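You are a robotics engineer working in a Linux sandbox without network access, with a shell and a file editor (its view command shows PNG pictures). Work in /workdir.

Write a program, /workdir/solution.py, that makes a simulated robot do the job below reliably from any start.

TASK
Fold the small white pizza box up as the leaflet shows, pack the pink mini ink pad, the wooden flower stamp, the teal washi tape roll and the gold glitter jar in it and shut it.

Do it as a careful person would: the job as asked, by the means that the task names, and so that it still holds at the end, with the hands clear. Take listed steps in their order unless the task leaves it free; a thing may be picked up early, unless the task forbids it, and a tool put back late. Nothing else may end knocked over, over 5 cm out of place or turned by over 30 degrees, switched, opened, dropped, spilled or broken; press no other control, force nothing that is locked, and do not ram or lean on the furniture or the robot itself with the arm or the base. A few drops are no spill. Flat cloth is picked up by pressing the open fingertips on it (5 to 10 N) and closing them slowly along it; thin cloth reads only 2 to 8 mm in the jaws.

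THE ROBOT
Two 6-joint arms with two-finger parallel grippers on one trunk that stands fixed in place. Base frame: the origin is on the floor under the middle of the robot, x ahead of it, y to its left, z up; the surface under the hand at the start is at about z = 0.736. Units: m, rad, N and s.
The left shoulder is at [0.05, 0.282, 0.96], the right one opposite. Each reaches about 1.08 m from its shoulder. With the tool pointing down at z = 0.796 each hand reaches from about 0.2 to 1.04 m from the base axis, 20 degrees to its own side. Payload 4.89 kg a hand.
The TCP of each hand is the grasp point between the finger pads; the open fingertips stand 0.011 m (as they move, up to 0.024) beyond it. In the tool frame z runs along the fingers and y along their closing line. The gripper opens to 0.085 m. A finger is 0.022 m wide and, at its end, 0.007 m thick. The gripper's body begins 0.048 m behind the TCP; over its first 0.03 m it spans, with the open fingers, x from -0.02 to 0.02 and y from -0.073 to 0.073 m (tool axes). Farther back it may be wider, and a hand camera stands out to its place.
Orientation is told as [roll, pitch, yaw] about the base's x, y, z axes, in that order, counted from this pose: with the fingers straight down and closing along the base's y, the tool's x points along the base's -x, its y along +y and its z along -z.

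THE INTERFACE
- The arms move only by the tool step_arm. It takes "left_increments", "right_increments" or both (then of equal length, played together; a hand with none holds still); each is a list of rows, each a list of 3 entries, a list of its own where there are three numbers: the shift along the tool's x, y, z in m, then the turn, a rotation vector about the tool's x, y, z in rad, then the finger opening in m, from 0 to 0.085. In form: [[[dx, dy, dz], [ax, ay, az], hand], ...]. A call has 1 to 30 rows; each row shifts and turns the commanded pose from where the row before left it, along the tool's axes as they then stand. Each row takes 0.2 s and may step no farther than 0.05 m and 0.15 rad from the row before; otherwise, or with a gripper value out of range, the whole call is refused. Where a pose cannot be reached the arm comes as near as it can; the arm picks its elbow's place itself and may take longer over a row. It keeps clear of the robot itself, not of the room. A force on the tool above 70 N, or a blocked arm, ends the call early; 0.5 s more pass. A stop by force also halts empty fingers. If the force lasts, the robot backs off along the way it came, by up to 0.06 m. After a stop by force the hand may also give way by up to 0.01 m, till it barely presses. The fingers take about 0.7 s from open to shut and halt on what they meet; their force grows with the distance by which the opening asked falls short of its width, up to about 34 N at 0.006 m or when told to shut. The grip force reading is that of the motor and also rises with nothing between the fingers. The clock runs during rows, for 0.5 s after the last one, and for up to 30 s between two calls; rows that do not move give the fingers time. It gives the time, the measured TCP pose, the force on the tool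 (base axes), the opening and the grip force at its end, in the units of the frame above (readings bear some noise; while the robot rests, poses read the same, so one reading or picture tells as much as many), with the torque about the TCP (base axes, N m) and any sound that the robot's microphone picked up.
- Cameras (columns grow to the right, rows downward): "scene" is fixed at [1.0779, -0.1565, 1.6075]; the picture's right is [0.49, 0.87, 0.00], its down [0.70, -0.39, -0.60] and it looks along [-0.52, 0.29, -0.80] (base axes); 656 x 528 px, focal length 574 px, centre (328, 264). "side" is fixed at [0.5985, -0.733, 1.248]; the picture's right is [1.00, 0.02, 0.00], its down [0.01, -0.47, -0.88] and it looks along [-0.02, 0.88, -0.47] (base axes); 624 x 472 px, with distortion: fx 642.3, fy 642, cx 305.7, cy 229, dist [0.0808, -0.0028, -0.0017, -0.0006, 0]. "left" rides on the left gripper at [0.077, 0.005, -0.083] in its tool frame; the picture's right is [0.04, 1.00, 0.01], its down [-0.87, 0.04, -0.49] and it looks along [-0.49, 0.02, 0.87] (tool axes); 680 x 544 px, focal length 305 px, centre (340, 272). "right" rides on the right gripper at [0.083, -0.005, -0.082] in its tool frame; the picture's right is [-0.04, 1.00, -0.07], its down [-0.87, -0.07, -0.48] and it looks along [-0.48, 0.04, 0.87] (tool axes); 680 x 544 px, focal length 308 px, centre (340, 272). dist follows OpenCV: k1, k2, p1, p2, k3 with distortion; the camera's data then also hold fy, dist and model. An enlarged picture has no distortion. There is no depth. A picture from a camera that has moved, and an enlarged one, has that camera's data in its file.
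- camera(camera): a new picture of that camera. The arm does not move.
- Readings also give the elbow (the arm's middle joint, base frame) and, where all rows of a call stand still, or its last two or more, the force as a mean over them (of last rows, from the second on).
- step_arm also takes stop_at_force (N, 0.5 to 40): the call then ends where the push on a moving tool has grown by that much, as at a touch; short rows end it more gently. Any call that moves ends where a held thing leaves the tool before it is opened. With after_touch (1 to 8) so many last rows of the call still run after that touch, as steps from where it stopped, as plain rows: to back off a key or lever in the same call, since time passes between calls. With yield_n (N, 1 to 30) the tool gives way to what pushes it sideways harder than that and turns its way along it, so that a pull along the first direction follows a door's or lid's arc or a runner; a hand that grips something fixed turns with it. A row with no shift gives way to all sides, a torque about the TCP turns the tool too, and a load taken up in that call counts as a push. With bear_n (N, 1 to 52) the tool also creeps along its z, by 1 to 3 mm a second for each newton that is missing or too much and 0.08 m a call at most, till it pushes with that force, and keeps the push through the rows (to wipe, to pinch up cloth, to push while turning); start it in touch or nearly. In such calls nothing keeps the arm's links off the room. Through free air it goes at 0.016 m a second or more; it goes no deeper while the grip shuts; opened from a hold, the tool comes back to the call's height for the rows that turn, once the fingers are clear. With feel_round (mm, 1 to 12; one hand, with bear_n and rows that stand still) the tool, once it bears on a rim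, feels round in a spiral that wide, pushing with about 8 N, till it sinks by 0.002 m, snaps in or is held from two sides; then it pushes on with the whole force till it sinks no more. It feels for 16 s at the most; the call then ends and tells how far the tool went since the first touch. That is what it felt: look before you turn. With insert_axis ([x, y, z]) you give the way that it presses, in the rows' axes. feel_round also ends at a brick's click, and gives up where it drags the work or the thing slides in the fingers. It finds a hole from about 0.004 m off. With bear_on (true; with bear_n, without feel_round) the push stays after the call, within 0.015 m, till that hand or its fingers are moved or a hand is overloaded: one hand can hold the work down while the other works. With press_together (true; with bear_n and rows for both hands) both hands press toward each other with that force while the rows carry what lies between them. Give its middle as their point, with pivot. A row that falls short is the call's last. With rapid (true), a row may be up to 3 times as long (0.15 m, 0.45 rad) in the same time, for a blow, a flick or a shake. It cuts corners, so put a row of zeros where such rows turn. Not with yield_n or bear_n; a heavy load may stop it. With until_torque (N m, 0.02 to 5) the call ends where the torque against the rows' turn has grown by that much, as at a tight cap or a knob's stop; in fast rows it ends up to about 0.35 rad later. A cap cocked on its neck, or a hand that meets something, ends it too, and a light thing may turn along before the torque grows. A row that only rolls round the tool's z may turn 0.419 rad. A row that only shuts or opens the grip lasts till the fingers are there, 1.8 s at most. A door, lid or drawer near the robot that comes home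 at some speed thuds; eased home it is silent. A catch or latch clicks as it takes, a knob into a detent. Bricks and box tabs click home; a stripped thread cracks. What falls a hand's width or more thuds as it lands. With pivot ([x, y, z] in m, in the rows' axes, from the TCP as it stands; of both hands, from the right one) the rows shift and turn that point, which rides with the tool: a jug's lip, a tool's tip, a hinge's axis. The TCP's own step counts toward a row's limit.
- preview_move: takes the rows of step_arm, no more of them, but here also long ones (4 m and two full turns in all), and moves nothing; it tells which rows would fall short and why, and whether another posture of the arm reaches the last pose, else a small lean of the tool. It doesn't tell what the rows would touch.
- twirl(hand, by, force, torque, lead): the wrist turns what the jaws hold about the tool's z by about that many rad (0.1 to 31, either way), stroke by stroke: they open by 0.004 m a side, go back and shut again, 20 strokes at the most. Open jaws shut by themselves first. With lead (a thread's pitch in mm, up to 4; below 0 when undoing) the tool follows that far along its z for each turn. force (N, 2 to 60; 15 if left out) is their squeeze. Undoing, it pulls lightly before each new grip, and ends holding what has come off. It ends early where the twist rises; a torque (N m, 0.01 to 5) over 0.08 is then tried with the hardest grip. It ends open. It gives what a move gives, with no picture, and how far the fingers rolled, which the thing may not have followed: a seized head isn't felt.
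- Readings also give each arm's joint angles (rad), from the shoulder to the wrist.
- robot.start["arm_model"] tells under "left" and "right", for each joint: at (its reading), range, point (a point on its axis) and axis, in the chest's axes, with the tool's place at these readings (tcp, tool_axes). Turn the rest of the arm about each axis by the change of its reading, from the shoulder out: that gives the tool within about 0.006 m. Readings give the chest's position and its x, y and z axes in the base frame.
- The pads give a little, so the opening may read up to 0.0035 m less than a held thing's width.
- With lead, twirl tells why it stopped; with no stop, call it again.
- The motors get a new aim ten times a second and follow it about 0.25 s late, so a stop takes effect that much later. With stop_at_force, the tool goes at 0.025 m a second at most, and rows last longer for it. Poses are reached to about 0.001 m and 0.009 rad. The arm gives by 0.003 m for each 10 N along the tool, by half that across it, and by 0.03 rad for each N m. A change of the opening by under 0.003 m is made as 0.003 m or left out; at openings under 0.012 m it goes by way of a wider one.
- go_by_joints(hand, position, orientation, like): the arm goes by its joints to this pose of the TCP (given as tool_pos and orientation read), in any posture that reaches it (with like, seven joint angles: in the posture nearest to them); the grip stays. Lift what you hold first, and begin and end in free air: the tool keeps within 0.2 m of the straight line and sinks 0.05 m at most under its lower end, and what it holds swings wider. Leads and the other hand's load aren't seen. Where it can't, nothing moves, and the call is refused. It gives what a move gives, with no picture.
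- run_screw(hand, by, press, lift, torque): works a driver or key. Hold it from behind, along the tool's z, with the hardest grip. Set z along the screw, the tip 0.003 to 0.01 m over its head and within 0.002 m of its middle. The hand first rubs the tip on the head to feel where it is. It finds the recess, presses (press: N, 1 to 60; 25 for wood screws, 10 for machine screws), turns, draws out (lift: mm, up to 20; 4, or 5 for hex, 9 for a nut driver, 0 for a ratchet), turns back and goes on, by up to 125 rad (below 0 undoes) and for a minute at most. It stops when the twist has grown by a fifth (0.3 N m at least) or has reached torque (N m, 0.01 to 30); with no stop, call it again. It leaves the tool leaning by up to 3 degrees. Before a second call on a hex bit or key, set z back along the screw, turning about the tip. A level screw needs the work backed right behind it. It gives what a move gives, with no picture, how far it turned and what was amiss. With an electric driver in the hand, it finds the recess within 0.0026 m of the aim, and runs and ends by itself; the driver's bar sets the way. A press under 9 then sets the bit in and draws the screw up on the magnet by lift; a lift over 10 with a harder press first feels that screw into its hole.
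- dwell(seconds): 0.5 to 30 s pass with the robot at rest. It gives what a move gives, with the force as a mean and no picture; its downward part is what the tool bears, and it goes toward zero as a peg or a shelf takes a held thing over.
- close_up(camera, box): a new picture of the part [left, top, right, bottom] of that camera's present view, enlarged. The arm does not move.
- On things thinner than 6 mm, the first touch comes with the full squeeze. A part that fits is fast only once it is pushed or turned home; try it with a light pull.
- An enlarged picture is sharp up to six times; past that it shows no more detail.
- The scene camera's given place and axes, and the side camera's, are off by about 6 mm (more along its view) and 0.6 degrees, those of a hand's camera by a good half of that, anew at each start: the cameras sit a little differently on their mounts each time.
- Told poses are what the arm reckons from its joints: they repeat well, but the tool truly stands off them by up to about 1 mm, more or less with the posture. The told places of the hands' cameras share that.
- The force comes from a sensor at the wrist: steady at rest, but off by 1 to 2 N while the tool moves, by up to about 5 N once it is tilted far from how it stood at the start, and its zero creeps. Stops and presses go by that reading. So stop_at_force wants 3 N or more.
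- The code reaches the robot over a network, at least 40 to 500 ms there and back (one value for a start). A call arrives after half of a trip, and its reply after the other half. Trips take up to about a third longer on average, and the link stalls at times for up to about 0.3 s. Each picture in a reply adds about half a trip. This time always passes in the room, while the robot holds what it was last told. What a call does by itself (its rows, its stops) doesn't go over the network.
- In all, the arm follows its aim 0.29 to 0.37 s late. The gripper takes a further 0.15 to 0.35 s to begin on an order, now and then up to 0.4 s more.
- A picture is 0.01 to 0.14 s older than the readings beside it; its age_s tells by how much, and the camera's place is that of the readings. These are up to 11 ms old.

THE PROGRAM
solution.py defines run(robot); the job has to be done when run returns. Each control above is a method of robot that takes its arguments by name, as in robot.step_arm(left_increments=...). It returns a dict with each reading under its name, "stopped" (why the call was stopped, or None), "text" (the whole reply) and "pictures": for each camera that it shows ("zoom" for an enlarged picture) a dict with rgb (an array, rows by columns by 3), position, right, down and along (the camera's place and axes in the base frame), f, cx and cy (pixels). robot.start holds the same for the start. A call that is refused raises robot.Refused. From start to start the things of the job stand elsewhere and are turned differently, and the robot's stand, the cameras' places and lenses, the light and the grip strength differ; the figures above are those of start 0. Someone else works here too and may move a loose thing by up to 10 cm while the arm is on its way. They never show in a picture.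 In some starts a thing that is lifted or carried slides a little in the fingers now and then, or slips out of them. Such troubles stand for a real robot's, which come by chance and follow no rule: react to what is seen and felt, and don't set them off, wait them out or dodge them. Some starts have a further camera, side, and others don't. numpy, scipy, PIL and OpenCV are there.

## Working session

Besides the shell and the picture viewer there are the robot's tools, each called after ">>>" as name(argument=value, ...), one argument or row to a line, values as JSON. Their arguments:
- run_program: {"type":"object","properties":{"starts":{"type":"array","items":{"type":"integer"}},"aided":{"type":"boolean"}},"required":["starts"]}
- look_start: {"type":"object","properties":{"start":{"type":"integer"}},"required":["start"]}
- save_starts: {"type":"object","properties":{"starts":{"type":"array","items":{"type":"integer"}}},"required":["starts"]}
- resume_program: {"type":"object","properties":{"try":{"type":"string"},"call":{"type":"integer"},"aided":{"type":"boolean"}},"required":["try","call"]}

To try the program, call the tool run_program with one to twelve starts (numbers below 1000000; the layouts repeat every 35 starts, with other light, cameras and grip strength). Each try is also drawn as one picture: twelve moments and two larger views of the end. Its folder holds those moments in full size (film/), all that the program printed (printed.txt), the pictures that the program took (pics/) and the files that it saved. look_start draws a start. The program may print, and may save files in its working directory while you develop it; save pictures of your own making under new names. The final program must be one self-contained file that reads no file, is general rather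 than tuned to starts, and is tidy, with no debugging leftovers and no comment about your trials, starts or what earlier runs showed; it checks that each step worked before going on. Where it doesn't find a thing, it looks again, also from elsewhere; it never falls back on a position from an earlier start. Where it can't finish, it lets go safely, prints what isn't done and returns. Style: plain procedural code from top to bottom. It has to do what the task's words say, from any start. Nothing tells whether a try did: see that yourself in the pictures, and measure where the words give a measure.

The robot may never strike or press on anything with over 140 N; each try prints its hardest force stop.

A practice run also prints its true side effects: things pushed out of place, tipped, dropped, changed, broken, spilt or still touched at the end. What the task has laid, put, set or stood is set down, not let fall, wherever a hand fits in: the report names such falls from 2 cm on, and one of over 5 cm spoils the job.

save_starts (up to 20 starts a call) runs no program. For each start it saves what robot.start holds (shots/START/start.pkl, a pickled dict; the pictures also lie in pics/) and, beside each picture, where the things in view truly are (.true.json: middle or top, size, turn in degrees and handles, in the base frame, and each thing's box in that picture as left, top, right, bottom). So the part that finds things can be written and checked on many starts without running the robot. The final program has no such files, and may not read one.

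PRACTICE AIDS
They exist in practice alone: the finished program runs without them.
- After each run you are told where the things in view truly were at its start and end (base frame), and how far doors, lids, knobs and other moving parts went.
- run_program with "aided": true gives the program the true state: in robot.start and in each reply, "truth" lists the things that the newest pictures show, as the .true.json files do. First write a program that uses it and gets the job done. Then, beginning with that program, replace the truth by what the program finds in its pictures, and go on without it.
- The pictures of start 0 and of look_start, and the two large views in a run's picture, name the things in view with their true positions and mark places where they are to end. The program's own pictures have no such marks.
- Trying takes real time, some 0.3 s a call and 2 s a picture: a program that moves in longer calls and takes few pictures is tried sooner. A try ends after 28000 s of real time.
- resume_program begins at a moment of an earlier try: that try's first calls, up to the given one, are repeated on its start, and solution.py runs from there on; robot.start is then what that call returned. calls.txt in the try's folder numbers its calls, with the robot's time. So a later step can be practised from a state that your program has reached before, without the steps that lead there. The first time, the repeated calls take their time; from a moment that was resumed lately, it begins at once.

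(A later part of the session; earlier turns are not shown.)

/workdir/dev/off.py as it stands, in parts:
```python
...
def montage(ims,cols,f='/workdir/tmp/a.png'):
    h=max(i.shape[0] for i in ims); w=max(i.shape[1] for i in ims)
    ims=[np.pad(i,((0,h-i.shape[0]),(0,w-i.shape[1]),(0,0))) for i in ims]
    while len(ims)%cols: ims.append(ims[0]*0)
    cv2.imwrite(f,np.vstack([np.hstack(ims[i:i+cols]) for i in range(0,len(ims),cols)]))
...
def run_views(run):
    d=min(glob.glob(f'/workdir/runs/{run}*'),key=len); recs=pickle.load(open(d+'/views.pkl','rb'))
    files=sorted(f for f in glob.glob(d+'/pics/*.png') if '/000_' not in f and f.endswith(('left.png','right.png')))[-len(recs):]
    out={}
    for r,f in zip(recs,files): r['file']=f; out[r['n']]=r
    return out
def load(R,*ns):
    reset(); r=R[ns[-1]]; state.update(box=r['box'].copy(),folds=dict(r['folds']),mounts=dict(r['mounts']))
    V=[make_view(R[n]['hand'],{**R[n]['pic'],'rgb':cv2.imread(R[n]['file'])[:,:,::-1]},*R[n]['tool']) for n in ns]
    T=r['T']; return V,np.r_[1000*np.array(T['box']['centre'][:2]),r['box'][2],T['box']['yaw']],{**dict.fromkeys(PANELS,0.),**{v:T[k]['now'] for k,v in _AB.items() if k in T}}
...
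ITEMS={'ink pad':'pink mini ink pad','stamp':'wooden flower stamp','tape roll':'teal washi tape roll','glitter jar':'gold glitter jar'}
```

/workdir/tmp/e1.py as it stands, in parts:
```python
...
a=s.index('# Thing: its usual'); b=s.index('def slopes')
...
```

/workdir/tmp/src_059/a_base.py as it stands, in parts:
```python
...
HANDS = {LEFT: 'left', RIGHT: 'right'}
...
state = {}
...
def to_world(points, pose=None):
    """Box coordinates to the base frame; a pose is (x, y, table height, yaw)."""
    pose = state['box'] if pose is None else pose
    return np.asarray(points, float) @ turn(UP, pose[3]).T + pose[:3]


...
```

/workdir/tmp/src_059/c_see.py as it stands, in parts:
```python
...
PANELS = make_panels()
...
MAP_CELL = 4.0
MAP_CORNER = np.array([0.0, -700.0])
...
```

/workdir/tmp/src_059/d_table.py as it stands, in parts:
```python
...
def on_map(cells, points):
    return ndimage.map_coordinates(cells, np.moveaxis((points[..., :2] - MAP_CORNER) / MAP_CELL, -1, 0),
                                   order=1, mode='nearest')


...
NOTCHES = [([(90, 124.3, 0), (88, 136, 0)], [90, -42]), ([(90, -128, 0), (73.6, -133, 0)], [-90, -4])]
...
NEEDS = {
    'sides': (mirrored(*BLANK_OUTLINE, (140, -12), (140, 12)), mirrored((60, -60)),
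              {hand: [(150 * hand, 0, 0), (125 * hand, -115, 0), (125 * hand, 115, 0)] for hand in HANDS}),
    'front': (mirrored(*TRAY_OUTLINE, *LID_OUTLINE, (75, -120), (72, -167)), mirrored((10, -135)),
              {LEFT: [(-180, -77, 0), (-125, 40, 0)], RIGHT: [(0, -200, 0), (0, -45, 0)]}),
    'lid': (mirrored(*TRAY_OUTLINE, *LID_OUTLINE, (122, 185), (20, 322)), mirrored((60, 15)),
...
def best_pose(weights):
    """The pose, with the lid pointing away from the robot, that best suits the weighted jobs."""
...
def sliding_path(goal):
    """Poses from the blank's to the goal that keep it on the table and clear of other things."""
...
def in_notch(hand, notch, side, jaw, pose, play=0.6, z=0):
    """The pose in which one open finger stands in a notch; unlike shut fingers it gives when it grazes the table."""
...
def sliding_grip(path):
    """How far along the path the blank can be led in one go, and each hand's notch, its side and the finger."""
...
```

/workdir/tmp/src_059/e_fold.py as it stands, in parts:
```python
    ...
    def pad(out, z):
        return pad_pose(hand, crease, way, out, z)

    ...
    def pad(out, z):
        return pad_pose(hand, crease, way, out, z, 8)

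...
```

```bash
cd /workdir && cat src/f_pack.py src/z_run.py; cat lg.sh tr.sh; cat dev/off.py
```

```text
# ---------------------------------------------------------------- seeing the things

BOARD, FLOOR = 8.0, 3.0
ROUND = 1
TEAL, PINK, RUBBER = (-1, 1, 0), (1, -1.5, 0.5), (1, -1, 0)


def block(points, long, wide):
    return 1.0 * (abs(points.real) < long / 2) * (abs(points.imag) < wide / 2)


# The ways that each thing can lie, the upright one first: its usual length, width and height, the turn after
# which it looks the same, the mix of the colour channels in which it stands out, and how it looks from above in
# that mix, at points given as complex numbers.
THINGS = {
    'tape roll': [
        ((44.5, 44.5, 20), ROUND, TEAL, lambda p: (abs(p) > 16) & (abs(p) < 22.2)),
        ((20, 44.5, 44.5), 180, TEAL, lambda p: block(p, 19, 41))],
    'ink pad': [
        ((50, 50, 21), 360, PINK, lambda p: block(p, 50, 50) - block(p - 6.5j, 42, 29)),
        ((50, 50, 21), 90, PINK, lambda p: block(p, 50, 50)),
        ((21, 50, 50), 180, PINK, lambda p: block(p, 21, 49))],
    'stamp': [
        ((46, 34, 25), 180, (1, 0, 0), lambda p: 0.3 * block(p, 46, 34) - (abs(p) < 11.6 - np.cos(6 * np.angle(p)))),
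        ((46, 34, 25), 180, RUBBER, lambda p: block(p, 43, 31)),
        ((25, 34, 46), 360, (0, 1, 0), lambda p: block(p + 1.5, 22, 34) - block(p - 11, 3, 31)),
        ((25, 46, 34), 360, (0, 1, 0), lambda p: block(p + 1.5, 22, 46) - block(p - 11, 3, 43))],
    'glitter jar': [
        ((36.5, 36.5, 28), ROUND, (0.5, 0, 0.5), lambda p: abs(p) < 18.2),
        ((36.5, 36.5, 28), ROUND, YELLOW, lambda p: abs(p) < 16.7),
        ((28, 36.5, 36.5), 360, YELLOW, lambda p: block(p - 4, 20, 32) - 0.3 * block(p + 10, 8, 35))],
}


def slopes(image):
    return np.dstack(np.gradient(cv2.GaussianBlur(image.astype(np.float32), (0, 0), 1)))


def from_above(view, around, radius, height, cell=1.0):
    """Cells about a place at a height over the table, the logarithm of their colours, and which of them show."""
    count = int(radius / cell)
    cells = around[:2] + cell * (np.indices((2 * count + 1,) * 2).transpose(1, 2, 0) - count)
    pixels = project(view, np.dstack([cells, np.full(cells.shape[:2], state['box'][2] + height)]))
    return cells, np.log(sample(view['rgb'], pixels) + 20), in_picture(view, pixels)


def best_match(matches):
    return max(matches, key=lambda found: found['match'])


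def spot_face(view, face, others, around, radius, foot, cell):
    """The best match of a face near a place, apart from other things: how good it is, its place, yaw and size."""
    size, period, mix, shape = face
    cells, colours, seen = from_above(view, around, radius + 40, foot + size[2], cell)
    for other in others:
        seen &= length(cells - other['place']) > other['size'][:2].min() / 2 + 2
    edges = slopes(colours @ mix)
    edges *= (seen / np.hypot(length(edges), 0.03))[..., None]
    half, matches = int(40 / cell), []
    fine = cell * (np.indices((4 * half + 2,) * 2).T @ (1j, 1) - (2 * half + 0.5) * (1 + 1j)) / 2
    for yaw, scale in product(np.arange(0, period, 5 * cell), np.arange(0.88, 1.13, 0.03 * cell)):
        drawn = shape(fine / scale * np.exp(-1j * np.radians(yaw))).astype(np.float32)
        stencil = slopes(cv2.resize(drawn, None, fx=0.5, fy=0.5))
        _, match, _, (j, i) = cv2.minMaxLoc(cv2.matchTemplate(edges, stencil / length(stencil).sum(), cv2.TM_CCORR))
        matches.append({'match': match, 'place': cells[i + half, j + half], 'yaw': yaw, 'size': scale * np.array(size)})
    return {**best_match(matches), 'round': period == ROUND}


def spot_thing(view, name, *where):
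    """A lost thing may have tumbled; its other faces are plainer, so they have to match better."""
    upright, *tumbled = THINGS[name]
    others = [spot_face(view, face, *where) for face in tumbled if name in state['lost']]
    for found in others:
        found['match'] **= 2
    return best_match([spot_face(view, upright, *where), *others])


def spot_things(views, around, radius, foot=BOARD, cell=1.0, least=0.63):
    """The things that the pictures show near a place, each where it shows best."""
    best = {}
    for view in views:
        shown = []
        for name in THINGS:
            found = spot_thing(view, name, shown, around, radius, foot, cell)
            if found['match'] > least:
                shown.append(found)
                best[name] = best_match([found, best.get(name, found)])
    state['things'].update(best)
    return best


def search_things():
    spot_things(survey(), state['box'][:2] - (0, 150), 400, cell=2.0, least=0.55)
    stand_back(LEFT)


def in_box(place):
    return abs(to_box((*place, 0))[:2]).max() < 62


def footing(view, place):
    """The height of what a thing stands on: the box, the yellowish board or the table."""
    cells, colours, seen = from_above(view, place, 200, BOARD, 2)
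    yellow, near = colours[seen] @ YELLOW, abs(length(cells[seen] - place) - 42) < 8
    return FLOOR if in_box(place) else BOARD * (np.mean(yellow[near] > np.percentile(yellow, 20) + 0.17) > 0.2)


def across_arm(place):
    """An azimuth at which the right hand can lean over a place without stretching its arm."""
    return max(bearing(place - arm_base(RIGHT)[:2]) - 100, -80)


def look_at_thing(name):
    """Finds a thing from straight above, and its neighbours with it; tells the height of its foot."""
    for _ in range(6):
        if name in state['things']:
            place = state['things'][name]['place']
            axes = tool_axes(across_arm(place), -12)
            view, = views_from({RIGHT: (np.r_[place, state['box'][2] + 270] - axes @ HAND_CAMERA, axes, OPEN)}, 170)
            found = spot_things([view], place, 150, FLOOR if in_box(place) else BOARD).get(name)
            if found and length(found['place'] - place) < 30:
                return footing(view, found['place'])
            if found:
                continue
        if name in state['lost']:
            search_things()
        state['lost'].add(name)
    raise Unfinished(f'the {name} is not to be found')


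# ---------------------------------------------------------------- packing

# Each thing's place in the box and the hand's azimuth there; the fingers have room in any order.
SLOTS = {'ink pad': ((-29, 34, 0), 90), 'glitter jar': ((40, 35, 0), 180),
         'stamp': ((-37, -33, 0), 180), 'tape roll': ((31, -30, 0), 90)}
CARRYING_HEIGHT = 49.0


def distance_to_thing(points, name):
    thing = state['things'][name]
    local = abs((points[..., :2] - thing['place']) @ turn(UP, thing['yaw'])[:2, :2])
    if thing['round']:
        return length(local) - thing['size'][0] / 2
    beyond = local - thing['size'][:2] / 2
    return length(beyond.clip(0)) + beyond.max(-1).clip(None, 0)


def best_grip(name):
    """The room that the open fingers have round a thing at the best azimuth, that azimuth and the width there."""
    thing, options = state['things'][name], []
    for angle in range(0, 360, 10 if thing['round'] else 90):
        azimuth, width = wrap(thing['yaw'] + angle - 35) + 35, thing['size'][int(angle % 180 == 0)]
        section = np.array([(x, side * (width / 2 + y), 0) for x, y, side in product((-11, 0, 11), (4, 10, 17), HANDS)])
        fingers = section @ turn(UP, azimuth).T + (*thing['place'], 0)
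        room = min(8 * (width == thing['size'][1]), abs(abs(to_box(fingers)[:, :2]).max(1) - 78).min() - 4,
                   *[distance_to_thing(fingers, other).min() for other in state['things'] if other != name])
        if abs(azimuth - 35) < 105:
            options.append((room - abs(azimuth - 45) / 100, azimuth, width))
    return max(options)


def on_edge(thing):
    return thing['size'][2] > thing['size'][0]


def in_slot(name, leeway):
    thing = state['things'][name]
    return not on_edge(thing) and length(thing['place'] - to_world(SLOTS[name][0])[:2]) < leeway


def grip_height(name):
    return max(3, state['things'][name]['size'][2] - 28)


def carry(name, place, foot, azimuth, lean=0):
    """Takes the held thing round the lid and just over the wall, and lowers it until it stands."""
    def holding(height):
        point = (*place[:2], state['box'][2] + height + grip_height(name))
        return *world_pose(point, grip_width(RIGHT), azimuth, lean)[:2], 0

    here, axes, _ = lifted = raised(state['aims'][RIGHT], CARRYING_HEIGHT + grip_height(name) - 1)
    detours = [(np.r_[to_world((max(x, 170), 20, 0))[:2], here[2]], axes, 0)
               for x, y, _ in to_box([here, (*place[:2], 0)]) if y > 62]
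    move(RIGHT, lifted, step=12, wait=1)
    move(RIGHT, *detours, holding(CARRYING_HEIGHT), step=25, wait=3)
    move(RIGHT, holding(foot + 15), step=10, stop_at_force=4)
    with suppress(Blocked):
        move(RIGHT, holding(foot - 8), step=1.5, stop_at_force=4)


def set_aside(name, lean=0):
    """Takes the held thing to the most roomy of the places where the things first stood."""
    def room(place):
        return min([distance_to_thing(place, other) for other in state['things'] if other != name], default=0)

    spare = max(state['first places'], key=room, default=state['things'][name]['place'])
    carry(name, spare, BOARD, across_arm(spare), lean)


def let_go():
    state['carrying'] = False
    set_gap(RIGHT, min(grip_width(RIGHT) + 9, OPEN), wait=4)
    move(RIGHT, raised(state['aims'][RIGHT], 60), step=15)


def pack(name, foot):
    """Puts a thing in its slot, or aside if it is held crosswise or something is in the way.

    A thing that stands too high for the box is set down aslant, so that it comes to lie flat.
    """
    thing, (room, azimuth, width) = state['things'][name], best_grip(name)
    point = (*thing['place'], state['box'][2] + foot + grip_height(name))
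    grip = *world_pose(point, width, azimuth)[:2], width + np.clip(8 + room, 6, 14)
    travel({RIGHT: raised(grip, 170)}, 170)
    travel({RIGHT: grip}, 52 + grip_height(name))
    set_gap(RIGHT, 0, wait=5)
    state['carrying'] = abs(grip_width(RIGHT) - width) < 7
    if state['carrying']:
        try:
            if width != thing['size'][1]:
                set_aside(name)
            elif on_edge(thing):
                set_aside(name, -48)
            else:
                carry(name, to_world(SLOTS[name][0]), FLOOR, state['box'][3] + SLOTS[name][1])
        except Blocked:
            if grip_width(RIGHT) > width - 7:
                with suppress(Blocked):
                    set_aside(name)
        thing['place'] = fingertip(RIGHT)[:2]
    let_go()


def pack_things():
    """Each thing gets two tries in a row; the one that is easiest to grip comes first."""
    def rank(name):
        return -(tried.count(name) // 2), tried.count(name), best_grip(name)[0] if name in state['things'] else -99

    search_things()
    state['first places'] = [thing['place'] for thing in state['things'].values()]
    tried, seen_from_above = [], []
    for leeway in [8] * 14 + [18, 28, 38, 48, 130]:
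        inside = spot_things(look(OPEN_BOX, height=170), state['box'], 62, FLOOR)
        missing = [name for name in THINGS if name not in (*inside, *seen_from_above) or not in_slot(name, leeway)]
        if not missing:
            return
        make_room_for('packing', OPEN_BOX)
        name = max(missing, key=rank)
        tried.append(name)
        with suppress(Blocked):
            stand_back(LEFT)
            foot = look_at_thing(name)
            if in_slot(name, leeway):
                seen_from_above.append(name)
            else:
                seen_from_above.clear()
                pack(name, foot)
    raise Unfinished('not in the box: ' + ', '.join(missing))


# ---------------------------------------------------------------- the job

def begin(robot):
    state.update(robot=robot, reading=robot.start, clicks=0, carrying=False, things={}, lost=set(),
                 box=np.array([0, 0, 740.0, -90]), folds=dict.fromkeys(PANELS, 0.0))
    state['aims'] = {hand: (*measured(hand), OPEN) for hand in HANDS}


def clear_hands():
    """Sets down whatever is still held, lets go and lifts both hands away."""
    if state['carrying']:
        tcp, axes, gap = state['aims'][RIGHT]
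        with suppress(Blocked):
            move(RIGHT, (tcp - 60 * UP, axes, gap), step=2, stop_at_force=4)
        state['carrying'] = False
    for hand in HANDS:
        with suppress(Blocked):
            set_gap(hand, min(grip_width(hand) + 12, OPEN))
            move(hand, raised(state['aims'][hand], 60), within_reach(hand, raised(state['aims'][hand], 220)), wait=2)


def run(robot):
    begin(robot)
    to_do = {'folding the box': fold_box, 'packing the things': pack_things, 'shutting the box': shut_box}
    try:
        for name, step in list(to_do.items()):
            step()
            del to_do[name]
        print('The box is folded, packed and shut.')
    except (Unfinished, Blocked, robot.Refused) as trouble:
        print(f'Not done: {", ".join(to_do)} ({trouble}).')
    clear_hands()
#!/bin/bash
# lg.sh run [from-stage]
for d in runs/$1*; do echo "## $d"; sed -n "/== stage ${2:-1} /,\$p" $d/log.txt | grep -v 'held thing' | sed 's/np.float64//g;s/array//g;s/  */ /g' | cut -c1-${W:-170}; done
#!/bin/bash
# tr.sh run from to [keep-regex]
awk -v a=$2 -v b=$3 '$1>=a && $1<=b' runs/$1*/trace.txt | python3 -c "
import sys,re
keep='${4:-BW|LID|FLAP}'
for l in sys.stdin:
    l=re.sub(r' ([A-Z]+)-?\d+(?= )',lambda m: m.group(0) if re.fullmatch(keep,m.group(1)) else '',l)
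    l=re.sub(r'(-?\d+\.\d*)',lambda m:str(round(float(m.group(1)))) if '$FINE'=='' else m.group(1),l)
    print(re.sub(r' +',' ',l).replace('[ ','[').replace(' ]',']').replace(' t0','').strip())"
import pickle,glob,time,sys
for f in sorted(glob.glob('/workdir/src/*.py')): exec(compile(open(f).read(),f,'exec'))
np.set_printoptions(precision=2,suppress=True,linewidth=200)
def reset():
    state.update(mounts={LEFT:np.zeros(6),RIGHT:np.zeros(6)},folds={n:0.0 for n in PANELS},box=np.array([0,0,740.,0]))
def survey_data(s):
    reset(); d=pickle.load(open(f'/workdir/runs/042_start{s}/survey.pkl','rb'))
    V=[make_view(LEFT if p['hand']=='left' else RIGHT,p,p['tool'][0]*1000,p['tool'][1],85) for p in d['pics']]
    return V,np.r_[d['o']*1000,d['yaw']],d['T']
def draw(view,pose,folds,names,k=2):
    im=cv2.resize(view['rgb'][:,:,::-1].astype(np.uint8),None,fx=k,fy=k); fr=panel_frames(pose,folds)
    for n in names:
        _,px,o,_=rim_in_view(view,fr,n)
        for p,q in zip(px,o): cv2.line(im,tuple(np.round((p+.5)*k-.5).astype(int)),tuple(np.round((p+.5+2*q)*k-.5).astype(int)),(0,0,255),1)
    return im
def montage(ims,cols,f='/workdir/tmp/a.png'):
    h=max(i.shape[0] for i in ims); w=max(i.shape[1] for i in ims)
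    ims=[np.pad(i,((0,h-i.shape[0]),(0,w-i.shape[1]),(0,0))) for i in ims]
    while len(ims)%cols: ims.append(ims[0]*0)
    cv2.imwrite(f,np.vstack([np.hstack(ims[i:i+cols]) for i in range(0,len(ims),cols)]))
_AB = {'left side':('side',-1),'right side':('side',1),'left back ear':('back ear',-1),'right back ear':('back ear',1),'left front ear':('front ear',-1),'right front ear':('front ear',1),'back wall':'back','front wall':'front','wall top':'top','inner wall':'inner','lid':'lid','lid flap':'flap','left lid wing':('wing',-1),'right lid wing':('wing',1)}
def run_views(run):
    d=min(glob.glob(f'/workdir/runs/{run}*'),key=len); recs=pickle.load(open(d+'/views.pkl','rb'))
    files=sorted(f for f in glob.glob(d+'/pics/*.png') if '/000_' not in f and f.endswith(('left.png','right.png')))[-len(recs):]
    out={}
    for r,f in zip(recs,files): r['file']=f; out[r['n']]=r
    return out
def load(R,*ns):
    reset(); r=R[ns[-1]]; state.update(box=r['box'].copy(),folds=dict(r['folds']),mounts=dict(r['mounts']))
    V=[make_view(R[n]['hand'],{**R[n]['pic'],'rgb':cv2.imread(R[n]['file'])[:,:,::-1]},*R[n]['tool']) for n in ns]
    T=r['T']; return V,np.r_[1000*np.array(T['box']['centre'][:2]),r['box'][2],T['box']['yaw']],{**dict.fromkeys(PANELS,0.),**{v:T[k]['now'] for k,v in _AB.items() if k in T}}
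import json
def shot_truth(s):
    T={}
    for f in glob.glob(f'/workdir/shots/{s}/pics/*.true.json'):
        d=json.load(open(f)); d=d if isinstance(d,list) else d.get('things',d)
        for t in d: T[t['name'].replace('small white pizza ','').replace('box ','')]=t
    return T
def shot(s):
    reset(); d=pickle.load(open(f'/workdir/shots/{s}/start.pkl','rb')); state['reading']=d; T=shot_truth(s)
    state['box']=np.r_[1000*np.array(T['box']['centre'][:2]),1000*T['box']['foot_top_z'][0],T['box']['yaw']]
    return [make_view(h,d['pictures'][HANDS[h]],*measured(h),85) for h in HANDS],T
ITEMS={'ink pad':'pink mini ink pad','stamp':'wooden flower stamp','tape roll':'teal washi tape roll','glitter jar':'gold glitter jar'}
```

```bash
cd /workdir && cat > tmp/q1.py <<'E'
exec(open('dev/off.py').read())
R=run_views('060_start103')
last=None
for n,r in R.items():
    T=r['T']
    b=T.get('small goods board')
    s=(np.round(np.array(b['centre'][:2])*1000),round(b['yaw'])) if b else None
    print(n,r['box'].round(),s, b.get('size') if b and last is None else '')
    last=s
E
python3 tmp/q1.py | head -50; head -c 2500 runs/060_start103/log.txt; ls runs/060_start103
```

```text
3 [  0.   0. 740. -90.] (array([ 493., -230.]), 29) [0.177, 0.177, 0.008]
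4 [  0.   0. 740. -90.] (array([ 493., -230.]), 29) 
7 [  0.   0. 740. -90.] (array([ 493., -230.]), 29) 
8 [  0.   0. 740. -90.] (array([ 493., -230.]), 29) 
11 [  0.   0. 740. -90.] (array([ 493., -230.]), 29) 
12 [  0.   0. 740. -90.] (array([ 493., -230.]), 29) 
23 [580.  36. 741. -50.] (array([ 493., -230.]), 29) 
24 [580.  36. 741. -50.] (array([ 493., -230.]), 29) 
30 [580.  36. 741. -50.] (array([ 493., -230.]), 29) 
31 [580.  36. 741. -50.] (array([ 493., -230.]), 29) 
36 [579.  36. 741. -50.] (array([ 493., -230.]), 29) 
37 [579.  36. 741. -50.] (array([ 493., -230.]), 29) 
42 [579.  36. 741. -50.] (array([ 493., -230.]), 29) 
43 [579.  36. 741. -50.] (array([ 493., -230.]), 29) 
48 [579.  36. 741. -50.] (array([ 493., -230.]), 29) 
49 [579.  36. 741. -50.] (array([ 493., -230.]), 29) 
54 [579.  36. 741. -50.] (array([ 493., -230.]), 29) 
55 [579.  36. 741. -50.] (array([ 493., -230.]), 29) 
64 [540.  43. 741. -81.] (array([ 376., -166.]), 29) 
65 [540.  43. 741. -81.] (array([ 376., -166.]), 29) 
74 [532.  44. 741. -90.] (array([ 376., -166.]), 29) 
75 [532.  44. 741. -90.] (array([ 376., -166.]), 29) 
91 [534.  47. 741. -90.] (array([ 376., -166.]), 29) 
92 [534.  47. 741. -90.] (array([ 376., -166.]), 29) 
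106 [534.  53. 741. -90.] (array([ 376., -166.]), 29) 
107 [534.  53. 741. -90.] (array([ 376., -166.]), 29) 
122 [535.  54. 741. -89.] (array([ 376., -166.]), 29) 
123 [535.  54. 741. -89.] (array([ 376., -166.]), 29) 
136 [536.  46. 741. -90.] (array([ 376., -166.]), 29) 
137 [536.  46. 741. -90.] (array([ 376., -166.]), 29) 
158 [537.  46. 741. -90.] (array([ 376., -166.]), 29) 
159 [537.  46. 741. -90.] (array([ 376., -166.]), 29) 
179 [537.  45. 741. -90.] (array([ 368., -167.]), 32) 
180 [537.  45. 741. -90.] (array([ 368., -167.]), 32) 
195 [538.  46. 741. -90.] (array([ 368., -167.]), 32) 
196 [538.  46. 741. -90.] (array([ 368., -167.]), 32) 
229 [543.  47. 741. -90.] (array([ 368., -167.]), 32) 
230 [543.  47. 741. -90.] (array([ 368., -167.]), 32) 
240 [529.  38. 741. -90.] (array([ 368., -167.]), 32) 
241 [529.  38. 741. -90.] (array([ 368., -167.]), 32) 
258 [529.  40. 741. -90.] (array([ 368., -167.]), 32) 
259 [529.  40. 741. -90.] (array([ 368., -167.]), 32) 
262 [529.  40. 741. -90.] (array([ 368., -167.]), 32) 
263 [529.  40. 741. -90.] (array([ 368., -167.]), 32) 
278 [530.  39. 741. -90.] (array([ 368., -167.]), 32) 
279 [530.  39. 741. -90.] (array([ 368., -167.]), 32) 
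292 [531.  42. 741. -90.] (array([ 368., -167.]), 32) 
293 [531.  42. 741. -90.] (array([ 368., -167.]), 32) 
309 [531.  42. 741. -90.] (array([ 368., -167.]), 32) 
310 [531.  42. 741. -90.] (array([ 368., -167.]), 32) 
[0 0s] == stage 1 find_blank () [  0.   0. 740. -90.]
[12 12s] search_box (array([582. ,  37.4, 741.7, -50.1]), np.float64(0.889911871016228))
[24 45s] == stage 2 turn_blank () [579.6  36.2 740.8 -50. ]
[24 45s] best_pose [531.6  44.2 740.8 -90. ]
[26 56s] >> ["stopped in row 9 (right hand): the force on the tool changed by as much as was asked; the commanded pos
[31 61s] look d [-0.3 -0.1 -0. ] q0.88 |  true [-0.1 -0.2  2.2] y-50 t0
[33 70s] >> ["stopped in row 8 (right hand): the force on the tool changed by as much as was asked; the commanded pos
[37 75s] look d [-0.  0. -0.] q0.88 |  true [-0.1 -0.2  2.2] y-50 t0
[39 83s] >> ["stopped in row 8 (right hand): the force on the tool changed by as much as was asked; the commanded pos
[43 88s] look d [0.1 0.2 0. ] q0.88 |  true [-0.  -0.4  2.2] y-50 t0
[45 96s] >> ["stopped in row 8 (right hand): the force on the tool changed by as much as was asked; the commanded pos
[49 101s] look d [-0. -0.  0.] q0.88 |  true [-0.  -0.4  2.2] y-50 t0
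[51 109s] >> ["stopped in row 8 (right hand): the force on the tool changed by as much as was asked; the commanded pos
[55 114s] look d [ 0.1 -0.  -0. ] q0.89 |  true [-0.1 -0.4  2.2] y-50 t0
[65 138s] look d [ 3.2 11.2  0.7] q0.89 |  true [-0.1 -0.5  2.2] y-81 t0
[75 157s] look d [ 2.2  2.6 -0. ] q0.89 |  true [ 0.8 -0.7  2.2] y-90 t0
[75 157s] == stage 3 fold_panel (('side', 1), 1, (76.5,  [533.7  46.8 740.8 -90. ]
[87 188s] >> ['stopped in row 3 (left hand): the held thing left the tool; the commanded pose is now the measured one'
[92 194s] look d [0.6 6.1 0.4] q0.91 RS=25 | RS24 true [ 0.8 -0.3  2.2] y-90 t0
[102 234s] >> ['stopped in row 3 (left hand): the held thing left the tool; the commanded pose is now the measured one'
[107 241s] look d [1.  1.  0.2] q0.87 RS=86 | RS86 RBE-11 RFE-11 true [ 0.8 -0.3  2.2] y-90 t0
[107 241s] == stage 4 fold_panel (('side', -1), -1, (-76. [535.3  53.8 740.8 -89.4]
[119 272s] >> ['stopped in row 3 (right hand): the held thing left the tool; the commanded pose is now the measured one
[123 277s] look d [ 1.  -7.4 -0.3] q0.87 LS=24 | LS24 RS86 RBE-11 RFE-11 true [ 0.4 -0.3  2.2] y-90 t0
[133 317s] >> ['stopped in row 3 (right hand): the held thing left the tool; the commanded pose is now the measured one
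[137 322s] look d [ 0.8 -0.1 -0.4] q0.83 LS=85 | LS85 RS86 LBE-8 RBE-11 LFE-8 RFE-11 true [ 1.3 -0.1  2.2] y-90 t0
[137 322s] == stage 5 fold_ears (-1,) [537.1  46.3 740.8 -90.1]
[154 370s] >> ['stopped in row 3 (right hand): the held thicalls.txt
film
film.png
log.txt
pics
printed.txt
solution.py
state_1.pkl
state_10.pkl
state_11.pkl
state_12.pkl
state_13.pkl
state_14.pkl
state_15.pkl
state_16.pkl
state_17.pkl
state_2.pkl
state_3.pkl
state_4.pkl
state_5.pkl
state_6.pkl
state_7.pkl
state_8.pkl
state_9.pkl
trace.txt
views.pkl
```

```bash
cd /workdir && FINE=1 ./tr.sh 060_start103 24 75 XX | cut -c1-250; cat > tmp/q2.py <<'E'
exec(open('dev/off.py').read())
R=run_views('060_start103')
print(R[55]['T'].keys())
for n in (3,55,65):
  print({k:(np.round(np.array(v['centre'])*1000)) for k,v in R[n]['T'].items() if k in ITEMS.values() or 'board' in k})
montage([cv2.imread(R[n]['file']) for n in (54,55,64,65)],2)
E
python3 tmp/q2.py
```

```text
25 l[-127. 98.5 90.9] F[0. 0. 0.2] g85.1 r[43.9 -161.9 89.8] F[0.5 0.6 0.4] g85.1 true [-0.2 -0.5 2.2] y-50
26 l[-127.2 98.9 12.8] F[-0. 0.3 -0.3] g85.1 r[44.5 -161.7 12.8] F[-0.6 -0.5 1.4] g85.1 true [-0.2 -0.5 2.2] y-50
27 l[-86.1 52.7 184.9] F[-0.5 -0.6 -1.2] g85.1 r[86.5 5.9 184.6] F[-0.1 -0.9 -0.6] g85.1 true [-0.2 -0.5 2.2] y-50
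28 l[-86.9 53.4 185.] F[-0.4 -0.7 -0.9] g85.1 r[86.4 5.8 184.6] F[0.4 -0.7 -0.8] g85.1 true [-0.2 -0.5 2.2] y-50
29 true [-0.2 -0.5 2.2] y-50
32 l[-125.9 98.5 90.] F[0.4 -0. 0.7] g85.1 r[42.8 -162.9 89.9] F[-0.3 0.3 0.] g85.1 true [-0.1 -0.2 2.2] y-50
33 l[-125.7 99. 12.5] F[0.2 -0.1 0.1] g85.1 r[43.2 -163. 12.6] F[0.1 -1.1 2.5] g85.1 true [-0.1 -0.2 2.2] y-50
34 l[-87.7 53.4 184.9] F[-0.7 -0.6 -0.5] g85.1 r[86.8 6.3 185.3] F[0.1 -0.3 -0.6] g85.1 true [-0.1 -0.2 2.2] y-50
35 true [-0.1 -0.2 2.2] y-50
38 l[-126.9 98.2 90.] F[0.3 0.2 0.3] g85.1 r[43.6 -162. 90.1] F[0.1 0.6 0.3] g85.1 true [-0.1 -0.2 2.2] y-50
39 l[-126.6 98.4 13.1] F[0.3 0.2 0.1] g85.1 r[44. -161.6 12.6] F[-0.8 -0.1 1.7] g85.1 true [-0.1 -0.2 2.2] y-50
40 l[-86.9 53.3 184.7] F[-1.1 -0.5 -0.9] g85.1 r[86.3 6.2 185.2] F[-0. -0.4 -1.] g85.1 true [-0.1 -0.2 2.2] y-50
41 true [-0.1 -0.2 2.2] y-50
44 l[-126.4 98. 90.3] F[-0.1 -0.2 0.7] g85.1 r[43.4 -162.4 90.] F[0.2 1. -0.1] g85.1 true [-0. -0.4 2.2] y-50
45 l[-126.8 98.5 12.6] F[0.7 0.8 0.5] g85.1 r[43.7 -161.9 12.9] F[-1. 0.3 1.3] g85.1 true [-0. -0.4 2.2] y-50
46 l[-87.4 52.8 185.] F[-0.5 0.2 -0.6] g85.1 r[86.4 6.3 184.9] F[-0.6 -0.4 -0.6] g85.1 true [-0. -0.4 2.2] y-50
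47 true [-0. -0.4 2.2] y-50
50 l[-127.3 97.9 90.2] F[0.5 0.3 0.4] g85.1 r[41.9 -162.7 89.9] F[0.3 1. 0.5] g85.1 true [-0. -0.4 2.2] y-50
51 l[-126.9 98.4 11.9] F[-0.4 0.6 0.1] g85.1 r[43.9 -162.3 12.7] F[-0.9 0.1 2.1] g85.1 true [-0. -0.4 2.2] y-50
52 l[-86.4 53.1 185.1] F[0.3 -0.5 -1.] g85.1 r[86.8 6.7 185.1] F[0.3 -0.5 -0.5] g85.1 true [-0. -0.4 2.2] y-50
53 true [-0. -0.4 2.2] y-50
56 l[-126.3 98.1 90.5] F[0.1 0.8 0.6] g85.1 r[43.5 -162. 89.2] F[-0.2 0.4 1.2] g85.1 true [-0.1 -0.4 2.2] y-50
57 l[-125.8 98.4 9.7] F[-0.4 0.3 0.9] g85.1 r[44.4 -161.1 11.9] F[1.4 -0.2 6.2] g85.7 true [-0.1 -0.4 2.2] y-50
58 l[-126.1 98.5 4.6] F[-1.1 0.7 3.1] g85.1 r[46.8 -160. 9.4] F[7.2 0.1 15.5] g86.8 true [-0.1 -0.4 2.2] y-50
59 l[-81.7 113.2 4.4] F[-2. 4.7 2.4] g85.1 r[-75.8 -181.3 9.3] F[3.8 -0.3 15.5] g86.4 true [-33.1 -21. 2.2] y-81
60 l[-120.4 93.5 8.6] F[0. 0.3 -0.4] g85.1 r[43.3 -161.1 9.9] F[-1.1 2.4 4.3] g86.4 true [-8.6 4.1 2.8] y-81 t1
61 l[-89.5 30.9 184.7] F[-0.1 -0.5 -0.5] g85.1 r[90.3 30.2 184.6] F[0.3 -0.7 -1.3] g85.1 true [-10.6 4.4 2.2] y-81
62 l[-90.1 30. 184.9] F[0.3 -0.9 -0.5] g85.1 r[90.4 30.2 184.6] F[0.3 -0.5 -1.1] g85.1 true [-10.6 4.4 2.2] y-81
63 true [-10.6 4.4 2.2] y-81
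66 l[-120.9 94.3 90.] F[-0. 0.3 0.7] g85.1 r[122. 94.8 89.2] F[-0.2 0.8 0.5] g85.1 true [-0.1 -0.5 2.2] y-81
67 l[-121.6 94.1 9.3] F[-0.3 0.7 0.8] g85.1 r[122.1 95.1 8.9] F[0.2 0.2 0.5] g85.1 true [-0.1 -0.5 2.2] y-81
68 l[-121.3 94.2 4.1] F[-0.6 -0.1 2.6] g85.1 r[121.9 95.4 4.1] F[0.5 -0.5 3.5] g85.7 true [-0.1 -0.5 2.2] y-81
69 l[-84.8 91.1 4.2] F[-1.2 0.3 2.8] g85.1 r[140.8 61.6 4.3] F[-2.1 0.8 6.2] g85.7 true [6.2 -11.7 2.2] y-90
70 l[-114.8 90.1 8.5] F[-0.8 0.1 0.] g85.1 r[125.9 98.8 7.6] F[-0.2 0.7 0.5] g85.1 true [-1.8 1.4 2.2] y-90
71 l[-90.3 30.1 185.] F[0.6 0.1 -0.6] g85.1 r[89.8 30.3 183.6] F[0.2 -0.5 -0.9] g85.1 true [-1.8 1.4 2.2] y-90
72 l[-90.3 30.2 185.] F[0.8 -0.1 -0.4] g85.1 r[89.7 30.3 184.4] F[0.4 -0.3 -1.] g85.1 true [-1.8 1.4 2.2] y-90
73 true [-1.8 1.4 2.2] y-90
dict_keys(['box', 'pink mini ink pad', 'inside', 'wooden flower stamp', 'teal washi tape roll', 'gold glitter jar', 'small goods board', 'left back ear', 'left side', 'right front ear', 'left lid wing', 'inner wall', 'back wall', 'wall top', 'front wall', 'left front ear', 'lid', 'lid flap', 'right side', 'pizza leaflet', 'right lid wing', 'right back ear'])
{'pink mini ink pad': array([ 426., -216.,  760.]), 'wooden flower stamp': array([ 494., -193.,  762.]), 'teal washi tape roll': array([ 471., -260.,  761.]), 'gold glitter jar': array([ 551., -223.,  765.]), 'small goods board': array([ 493., -230.,  746.])}
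{'pink mini ink pad': array([ 426., -216.,  760.]), 'wooden flower stamp': array([ 494., -193.,  762.]), 'teal washi tape roll': array([ 471., -260.,  761.]), 'gold glitter jar': array([ 551., -223.,  765.]), 'small goods board': array([ 493., -230.,  746.])}
{'pink mini ink pad': array([ 309., -151.,  760.]), 'wooden flower stamp': array([ 377., -128.,  762.]), 'teal washi tape roll': array([ 353., -196.,  761.]), 'gold glitter jar': array([ 434., -160.,  765.]), 'small goods board': array([ 376., -166.,  746.])}
```

View /workdir/tmp/a.png

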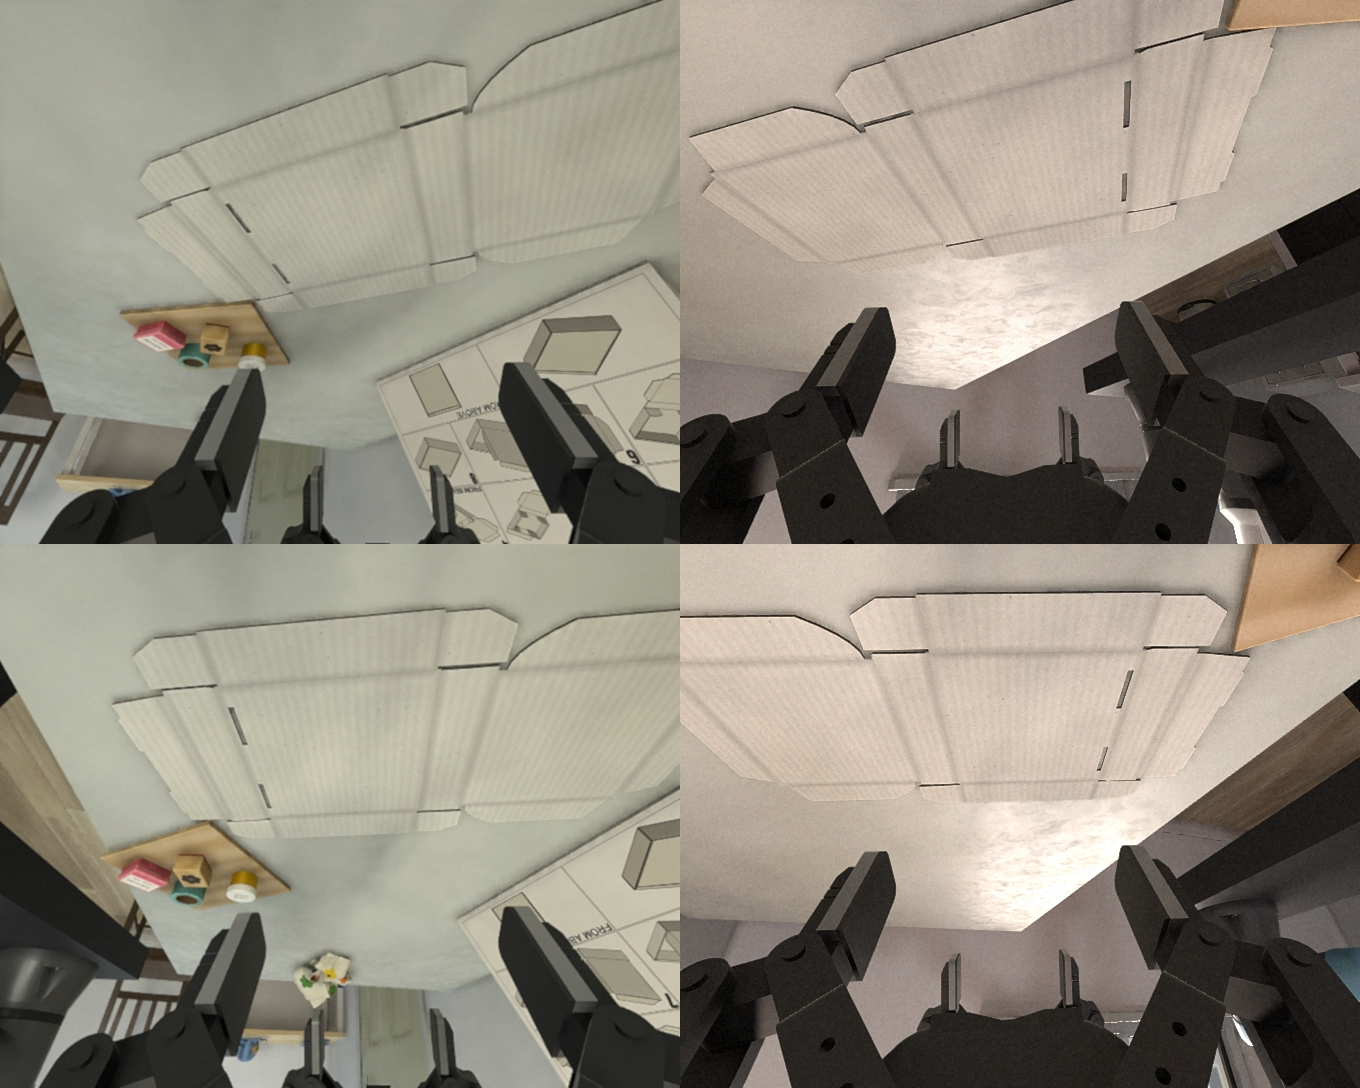

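```bash
cd /workdir && cat > tmp/q3.py <<'E'
exec(open('dev/off.py').read())
s=pickle.load(open('runs/060_start103/state_2.pkl','rb')); print(type(s), s.keys() if isinstance(s,dict) else [type(x) for x in s])
st=s['state'] if 'state' in s else s
state.update(st)
goal = best_pose({**dict.fromkeys(NEEDS, 0.15), 'sides': 1})
path=sliding_path(goal); print(path)
print(sliding_grip(path[:13]))
for ni,n in enumerate(NOTCHES):
  for side in HANDS:
    for hand in HANDS:
      for jaw in HANDS:
        P=[in_notch(hand,n,side,jaw,p) for p in path]
        print(ni,side,hand,jaw,'work',on_map(state['room'],np.array([t+46*jaw*a[:,1] for t,a,_ in P])).round()[:8],'idle',on_map(state['room'],np.array([t-50*jaw*a[:,1] for t,a,_ in P])).round()[:8])
im=np.dstack([(state['room']<0)*200]*3).astype(np.uint8); k=5
im=cv2.resize(im,None,fx=k,fy=k,interpolation=cv2.INTER_NEAREST)
for p,c in ((path[0],(0,0,255)),(path[-1],(0,255,0))):
  for panel in PANELS.values():
    co=(to_world(np.pad(panel['hull'],((0,0),(0,1))),p)[:,:2]-MAP_CORNER)/MAP_CELL
    cv2.polylines(im,[((co[:,::-1]+.5)*k).astype(np.int32)],True,c)
b=np.array([(-1,-1,0),(-1,1,0),(1,1,0),(1,-1,0)])*88.5
co=(to_world(b,np.array([493,-230,0,29]))[:,:2]-MAP_CORNER)/MAP_CELL
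cv2.polylines(im,[((co[:,::-1]+.5)*k).astype(np.int32)],True,(255,128,0))
cv2.imwrite('tmp/a.png',im[350:1200,350:1350][::-1,::-1])
E
python3 tmp/q3.py
```

```text
<class 'dict'> dict_keys(['k', 'n', 'state'])Traceback (most recent call last):
  File "/workdir/tmp/q3.py", line 5, in <module>
    goal = best_pose({**dict.fromkeys(NEEDS, 0.15), 'sides': 1})
  File "/workdir/src/d_table.py", line 201, in best_pose
    costs = [sum(weight * shortfall(job, places, yaw) for job, weight in weights.items())
             ~~~^^^^^^^^^^^^^^^^^^^^^^^^^^^^^^^^^^^^^^^^^^^^^^^^^^^^^^^^^^^^^^^^^^^^^^^^^
  File "/workdir/src/d_table.py", line 201, in <genexpr>
    costs = [sum(weight * shortfall(job, places, yaw) for job, weight in weights.items())
                          ~~~~~~~~~^^^^^^^^^^^^^^^^^^
  File "/workdir/src/d_table.py", line 189, in shortfall
    return ((8 - on_map(state['room'], placed(outline))).clip(0).max(-1) + (-on_table(placed(support))).clip(0).max(-1)
                 ~~~~~~^^^^^^^^^^^^^^^^^^^^^^^^^^^^^^^^
  File "/workdir/src/d_table.py", line 113, in on_map
    return ndimage.map_coordinates(cells, np.moveaxis((points[..., :2] - MAP_CORNER) / MAP_CELL, -1, 0),
           ~~~~~~~~~~~~~~~~~~~~~~~^^^^^^^^^^^^^^^^^^^^^^^^^^^^^^^^^^^^^^^^^^^^^^^^^^^^^^^^^^^^^^^^^^^^^^
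                                   order=1, mode='nearest')
                                   ^^^^^^^^^^^^^^^^^^^^^^^^
    _nd_image.geometric_transform(filtered, None, coordinates, None, None,
    ~~~~~~~~~~~~~~~~~~~~~~~~~~~~~^^^^^^^^^^^^^^^^^^^^^^^^^^^^^^^^^^^^^^^^^
                                  output, order, mode, cval, npad, None, None)
                                  ^^^^^^^^^^^^^^^^^^^^^^^^^^^^^^^^^^^^^^^^^^^^
RuntimeError: data type not supported
```

View /workdir/tmp/a.png

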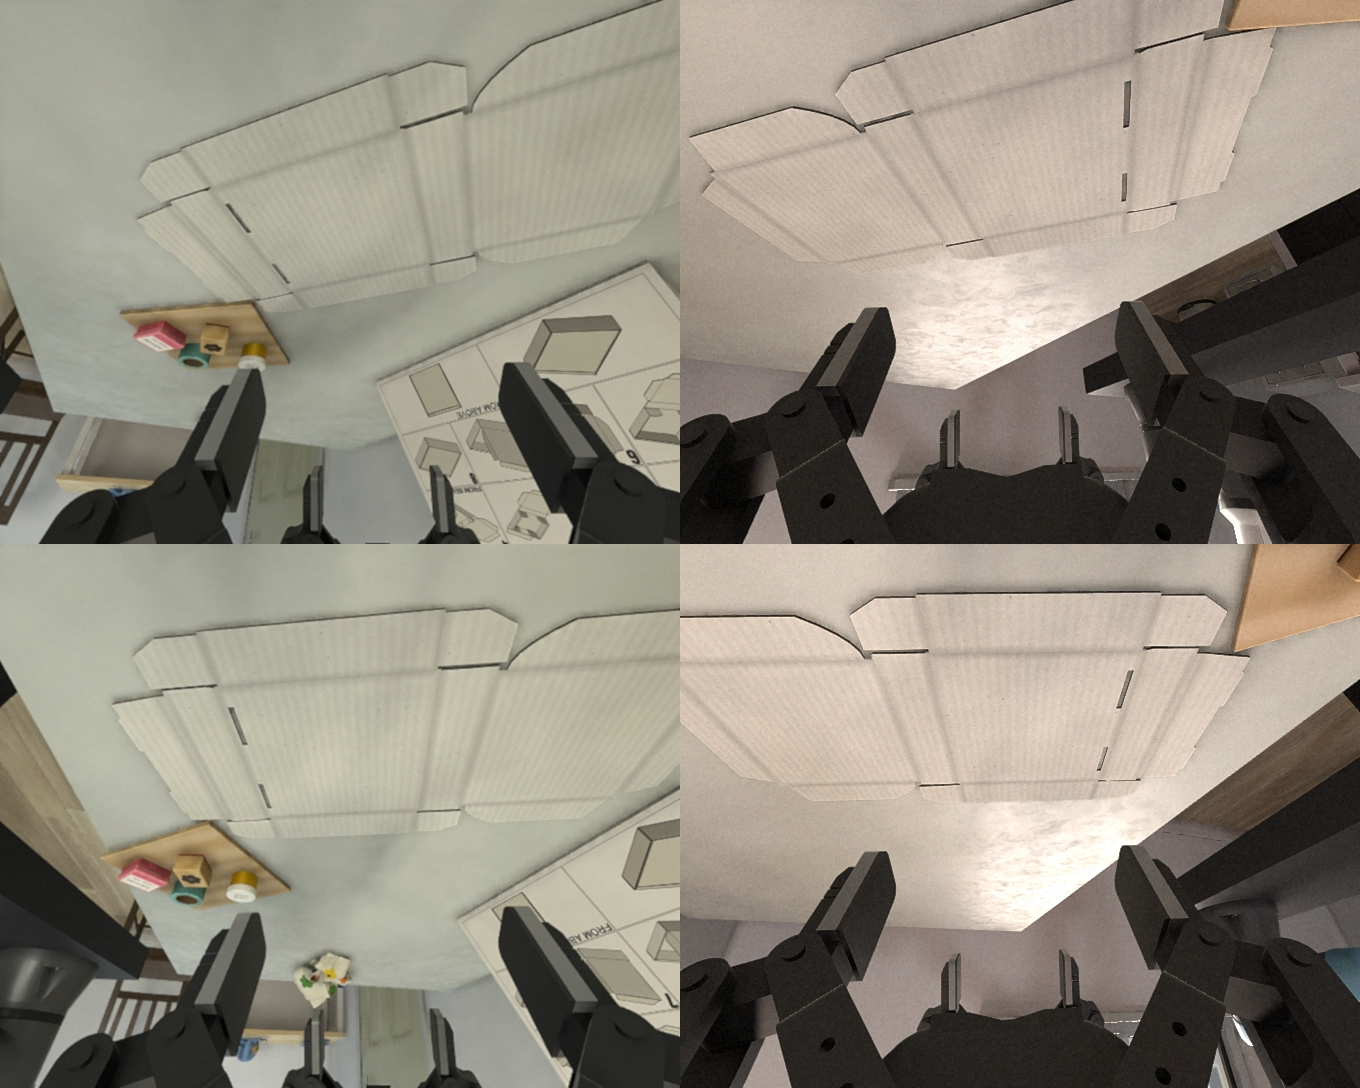

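```bash
cd /workdir && sed -i "s/^state.update(st)/state.update(st); state['room']=state['room'].astype(float)/" tmp/q3.py && python3 tmp/q3.py && python3 -c "
import cv2;i=cv2.imread('tmp/a.png');cv2.imwrite('tmp/a.png',cv2.resize(i,None,fx=.6,fy=.6,interpolation=cv2.INTER_AREA))"
```

```text
<class 'dict'> dict_keys(['k', 'n', 'state'])
[[579.56  36.18 740.82 -49.98]
 [576.18  40.58 740.82 -53.98]
 [570.05  40.8  740.82 -57.98]
 [564.19  40.84 740.82 -61.98]
 [558.61  41.03 740.82 -65.99]
 [553.32  41.35 740.82 -69.99]
 [548.34  41.78 740.82 -73.99]
 [543.67  42.3  740.82 -77.99]
 [539.31  42.89 740.82 -82.  ]
 [535.27  43.52 740.82 -86.  ]
 [531.56  44.18 740.82 -90.  ]]
(np.int64(9), {-1: (([(90, 124.3, 0), (88, 136, 0)], [90, -42]), -1, 1), 1: (([(90, -128, 0), (73.6, -133, 0)], [-90, -4]), 1, -1)})
0 -1 -1 -1 work [281. 274. 268. 263. 257. 251. 245. 239.] idle [198. 188. 179. 170. 162. 155. 149. 144.]
0 -1 -1 1 work [279. 272. 267. 261. 255. 249. 243. 238.] idle [311. 319. 322. 324. 326. 327. 324. 318.]
0 -1 1 -1 work [285. 278. 271. 265. 258. 251. 248. 241.] idle [358. 351. 345. 338. 330. 322. 252. 247.]
0 -1 1 1 work [287. 279. 273. 266. 259. 252. 249. 242.] idle [222. 215. 208. 202. 195. 188. 201. 193.]
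0 1 -1 -1 work [112. 114. 118. 122. 128. 133. 139. 146.] idle [18. 18. 23. 27. 32. 37. 44. 50.]
0 1 -1 1 work [110. 112. 116. 120. 126. 131. 137. 144.] idle [206. 207. 212. 199. 185. 171. 157. 144.]
0 1 1 -1 work [120. 122. 126. 129. 133. 137. 142. 148.] idle [172. 164. 152. 140. 127. 114. 101.  89.]
0 1 1 1 work [121. 124. 127. 130. 134. 138. 143. 149.] idle [62. 64. 68. 70. 74. 78. 83. 88.]
1 -1 -1 -1 work [153. 169. 182. 194. 206. 217. 229. 240.] idle [243. 259. 271. 283. 294. 306. 316. 324.]
1 -1 -1 1 work [155. 171. 184. 196. 208. 219. 231. 242.] idle [ 73.  88. 101. 113. 125. 136. 151. 166.]
1 -1 1 -1 work [149. 165. 177. 189. 201. 213. 225. 237.] idle [244. 260. 273. 284. 296. 308. 320. 332.]
1 -1 1 1 work [151. 167. 179. 191. 203. 215. 227. 239.] idle [ 56.  72.  84.  96. 108. 120. 132. 144.]
1 1 -1 -1 work [10. 18. 27. 34. 42. 54. 67. 81.] idle [105. 114. 119. 127. 136. 145. 156. 168.]
1 1 -1 1 work [12. 20. 28. 36. 44. 56. 69. 83.] idle [-69. -75. -67. -53. -40. -26. -11.   5.]
1 1 1 -1 work [11. 19. 27. 34. 42. 53. 65. 79.] idle [ 64.  82.  97. 113. 128. 143. 158. 173.]
1 1 1 1 work [12. 20. 29. 35. 44. 55. 67. 81.] idle [ 40.  26.   8. -11. -21. -26. -19. -14.]
```

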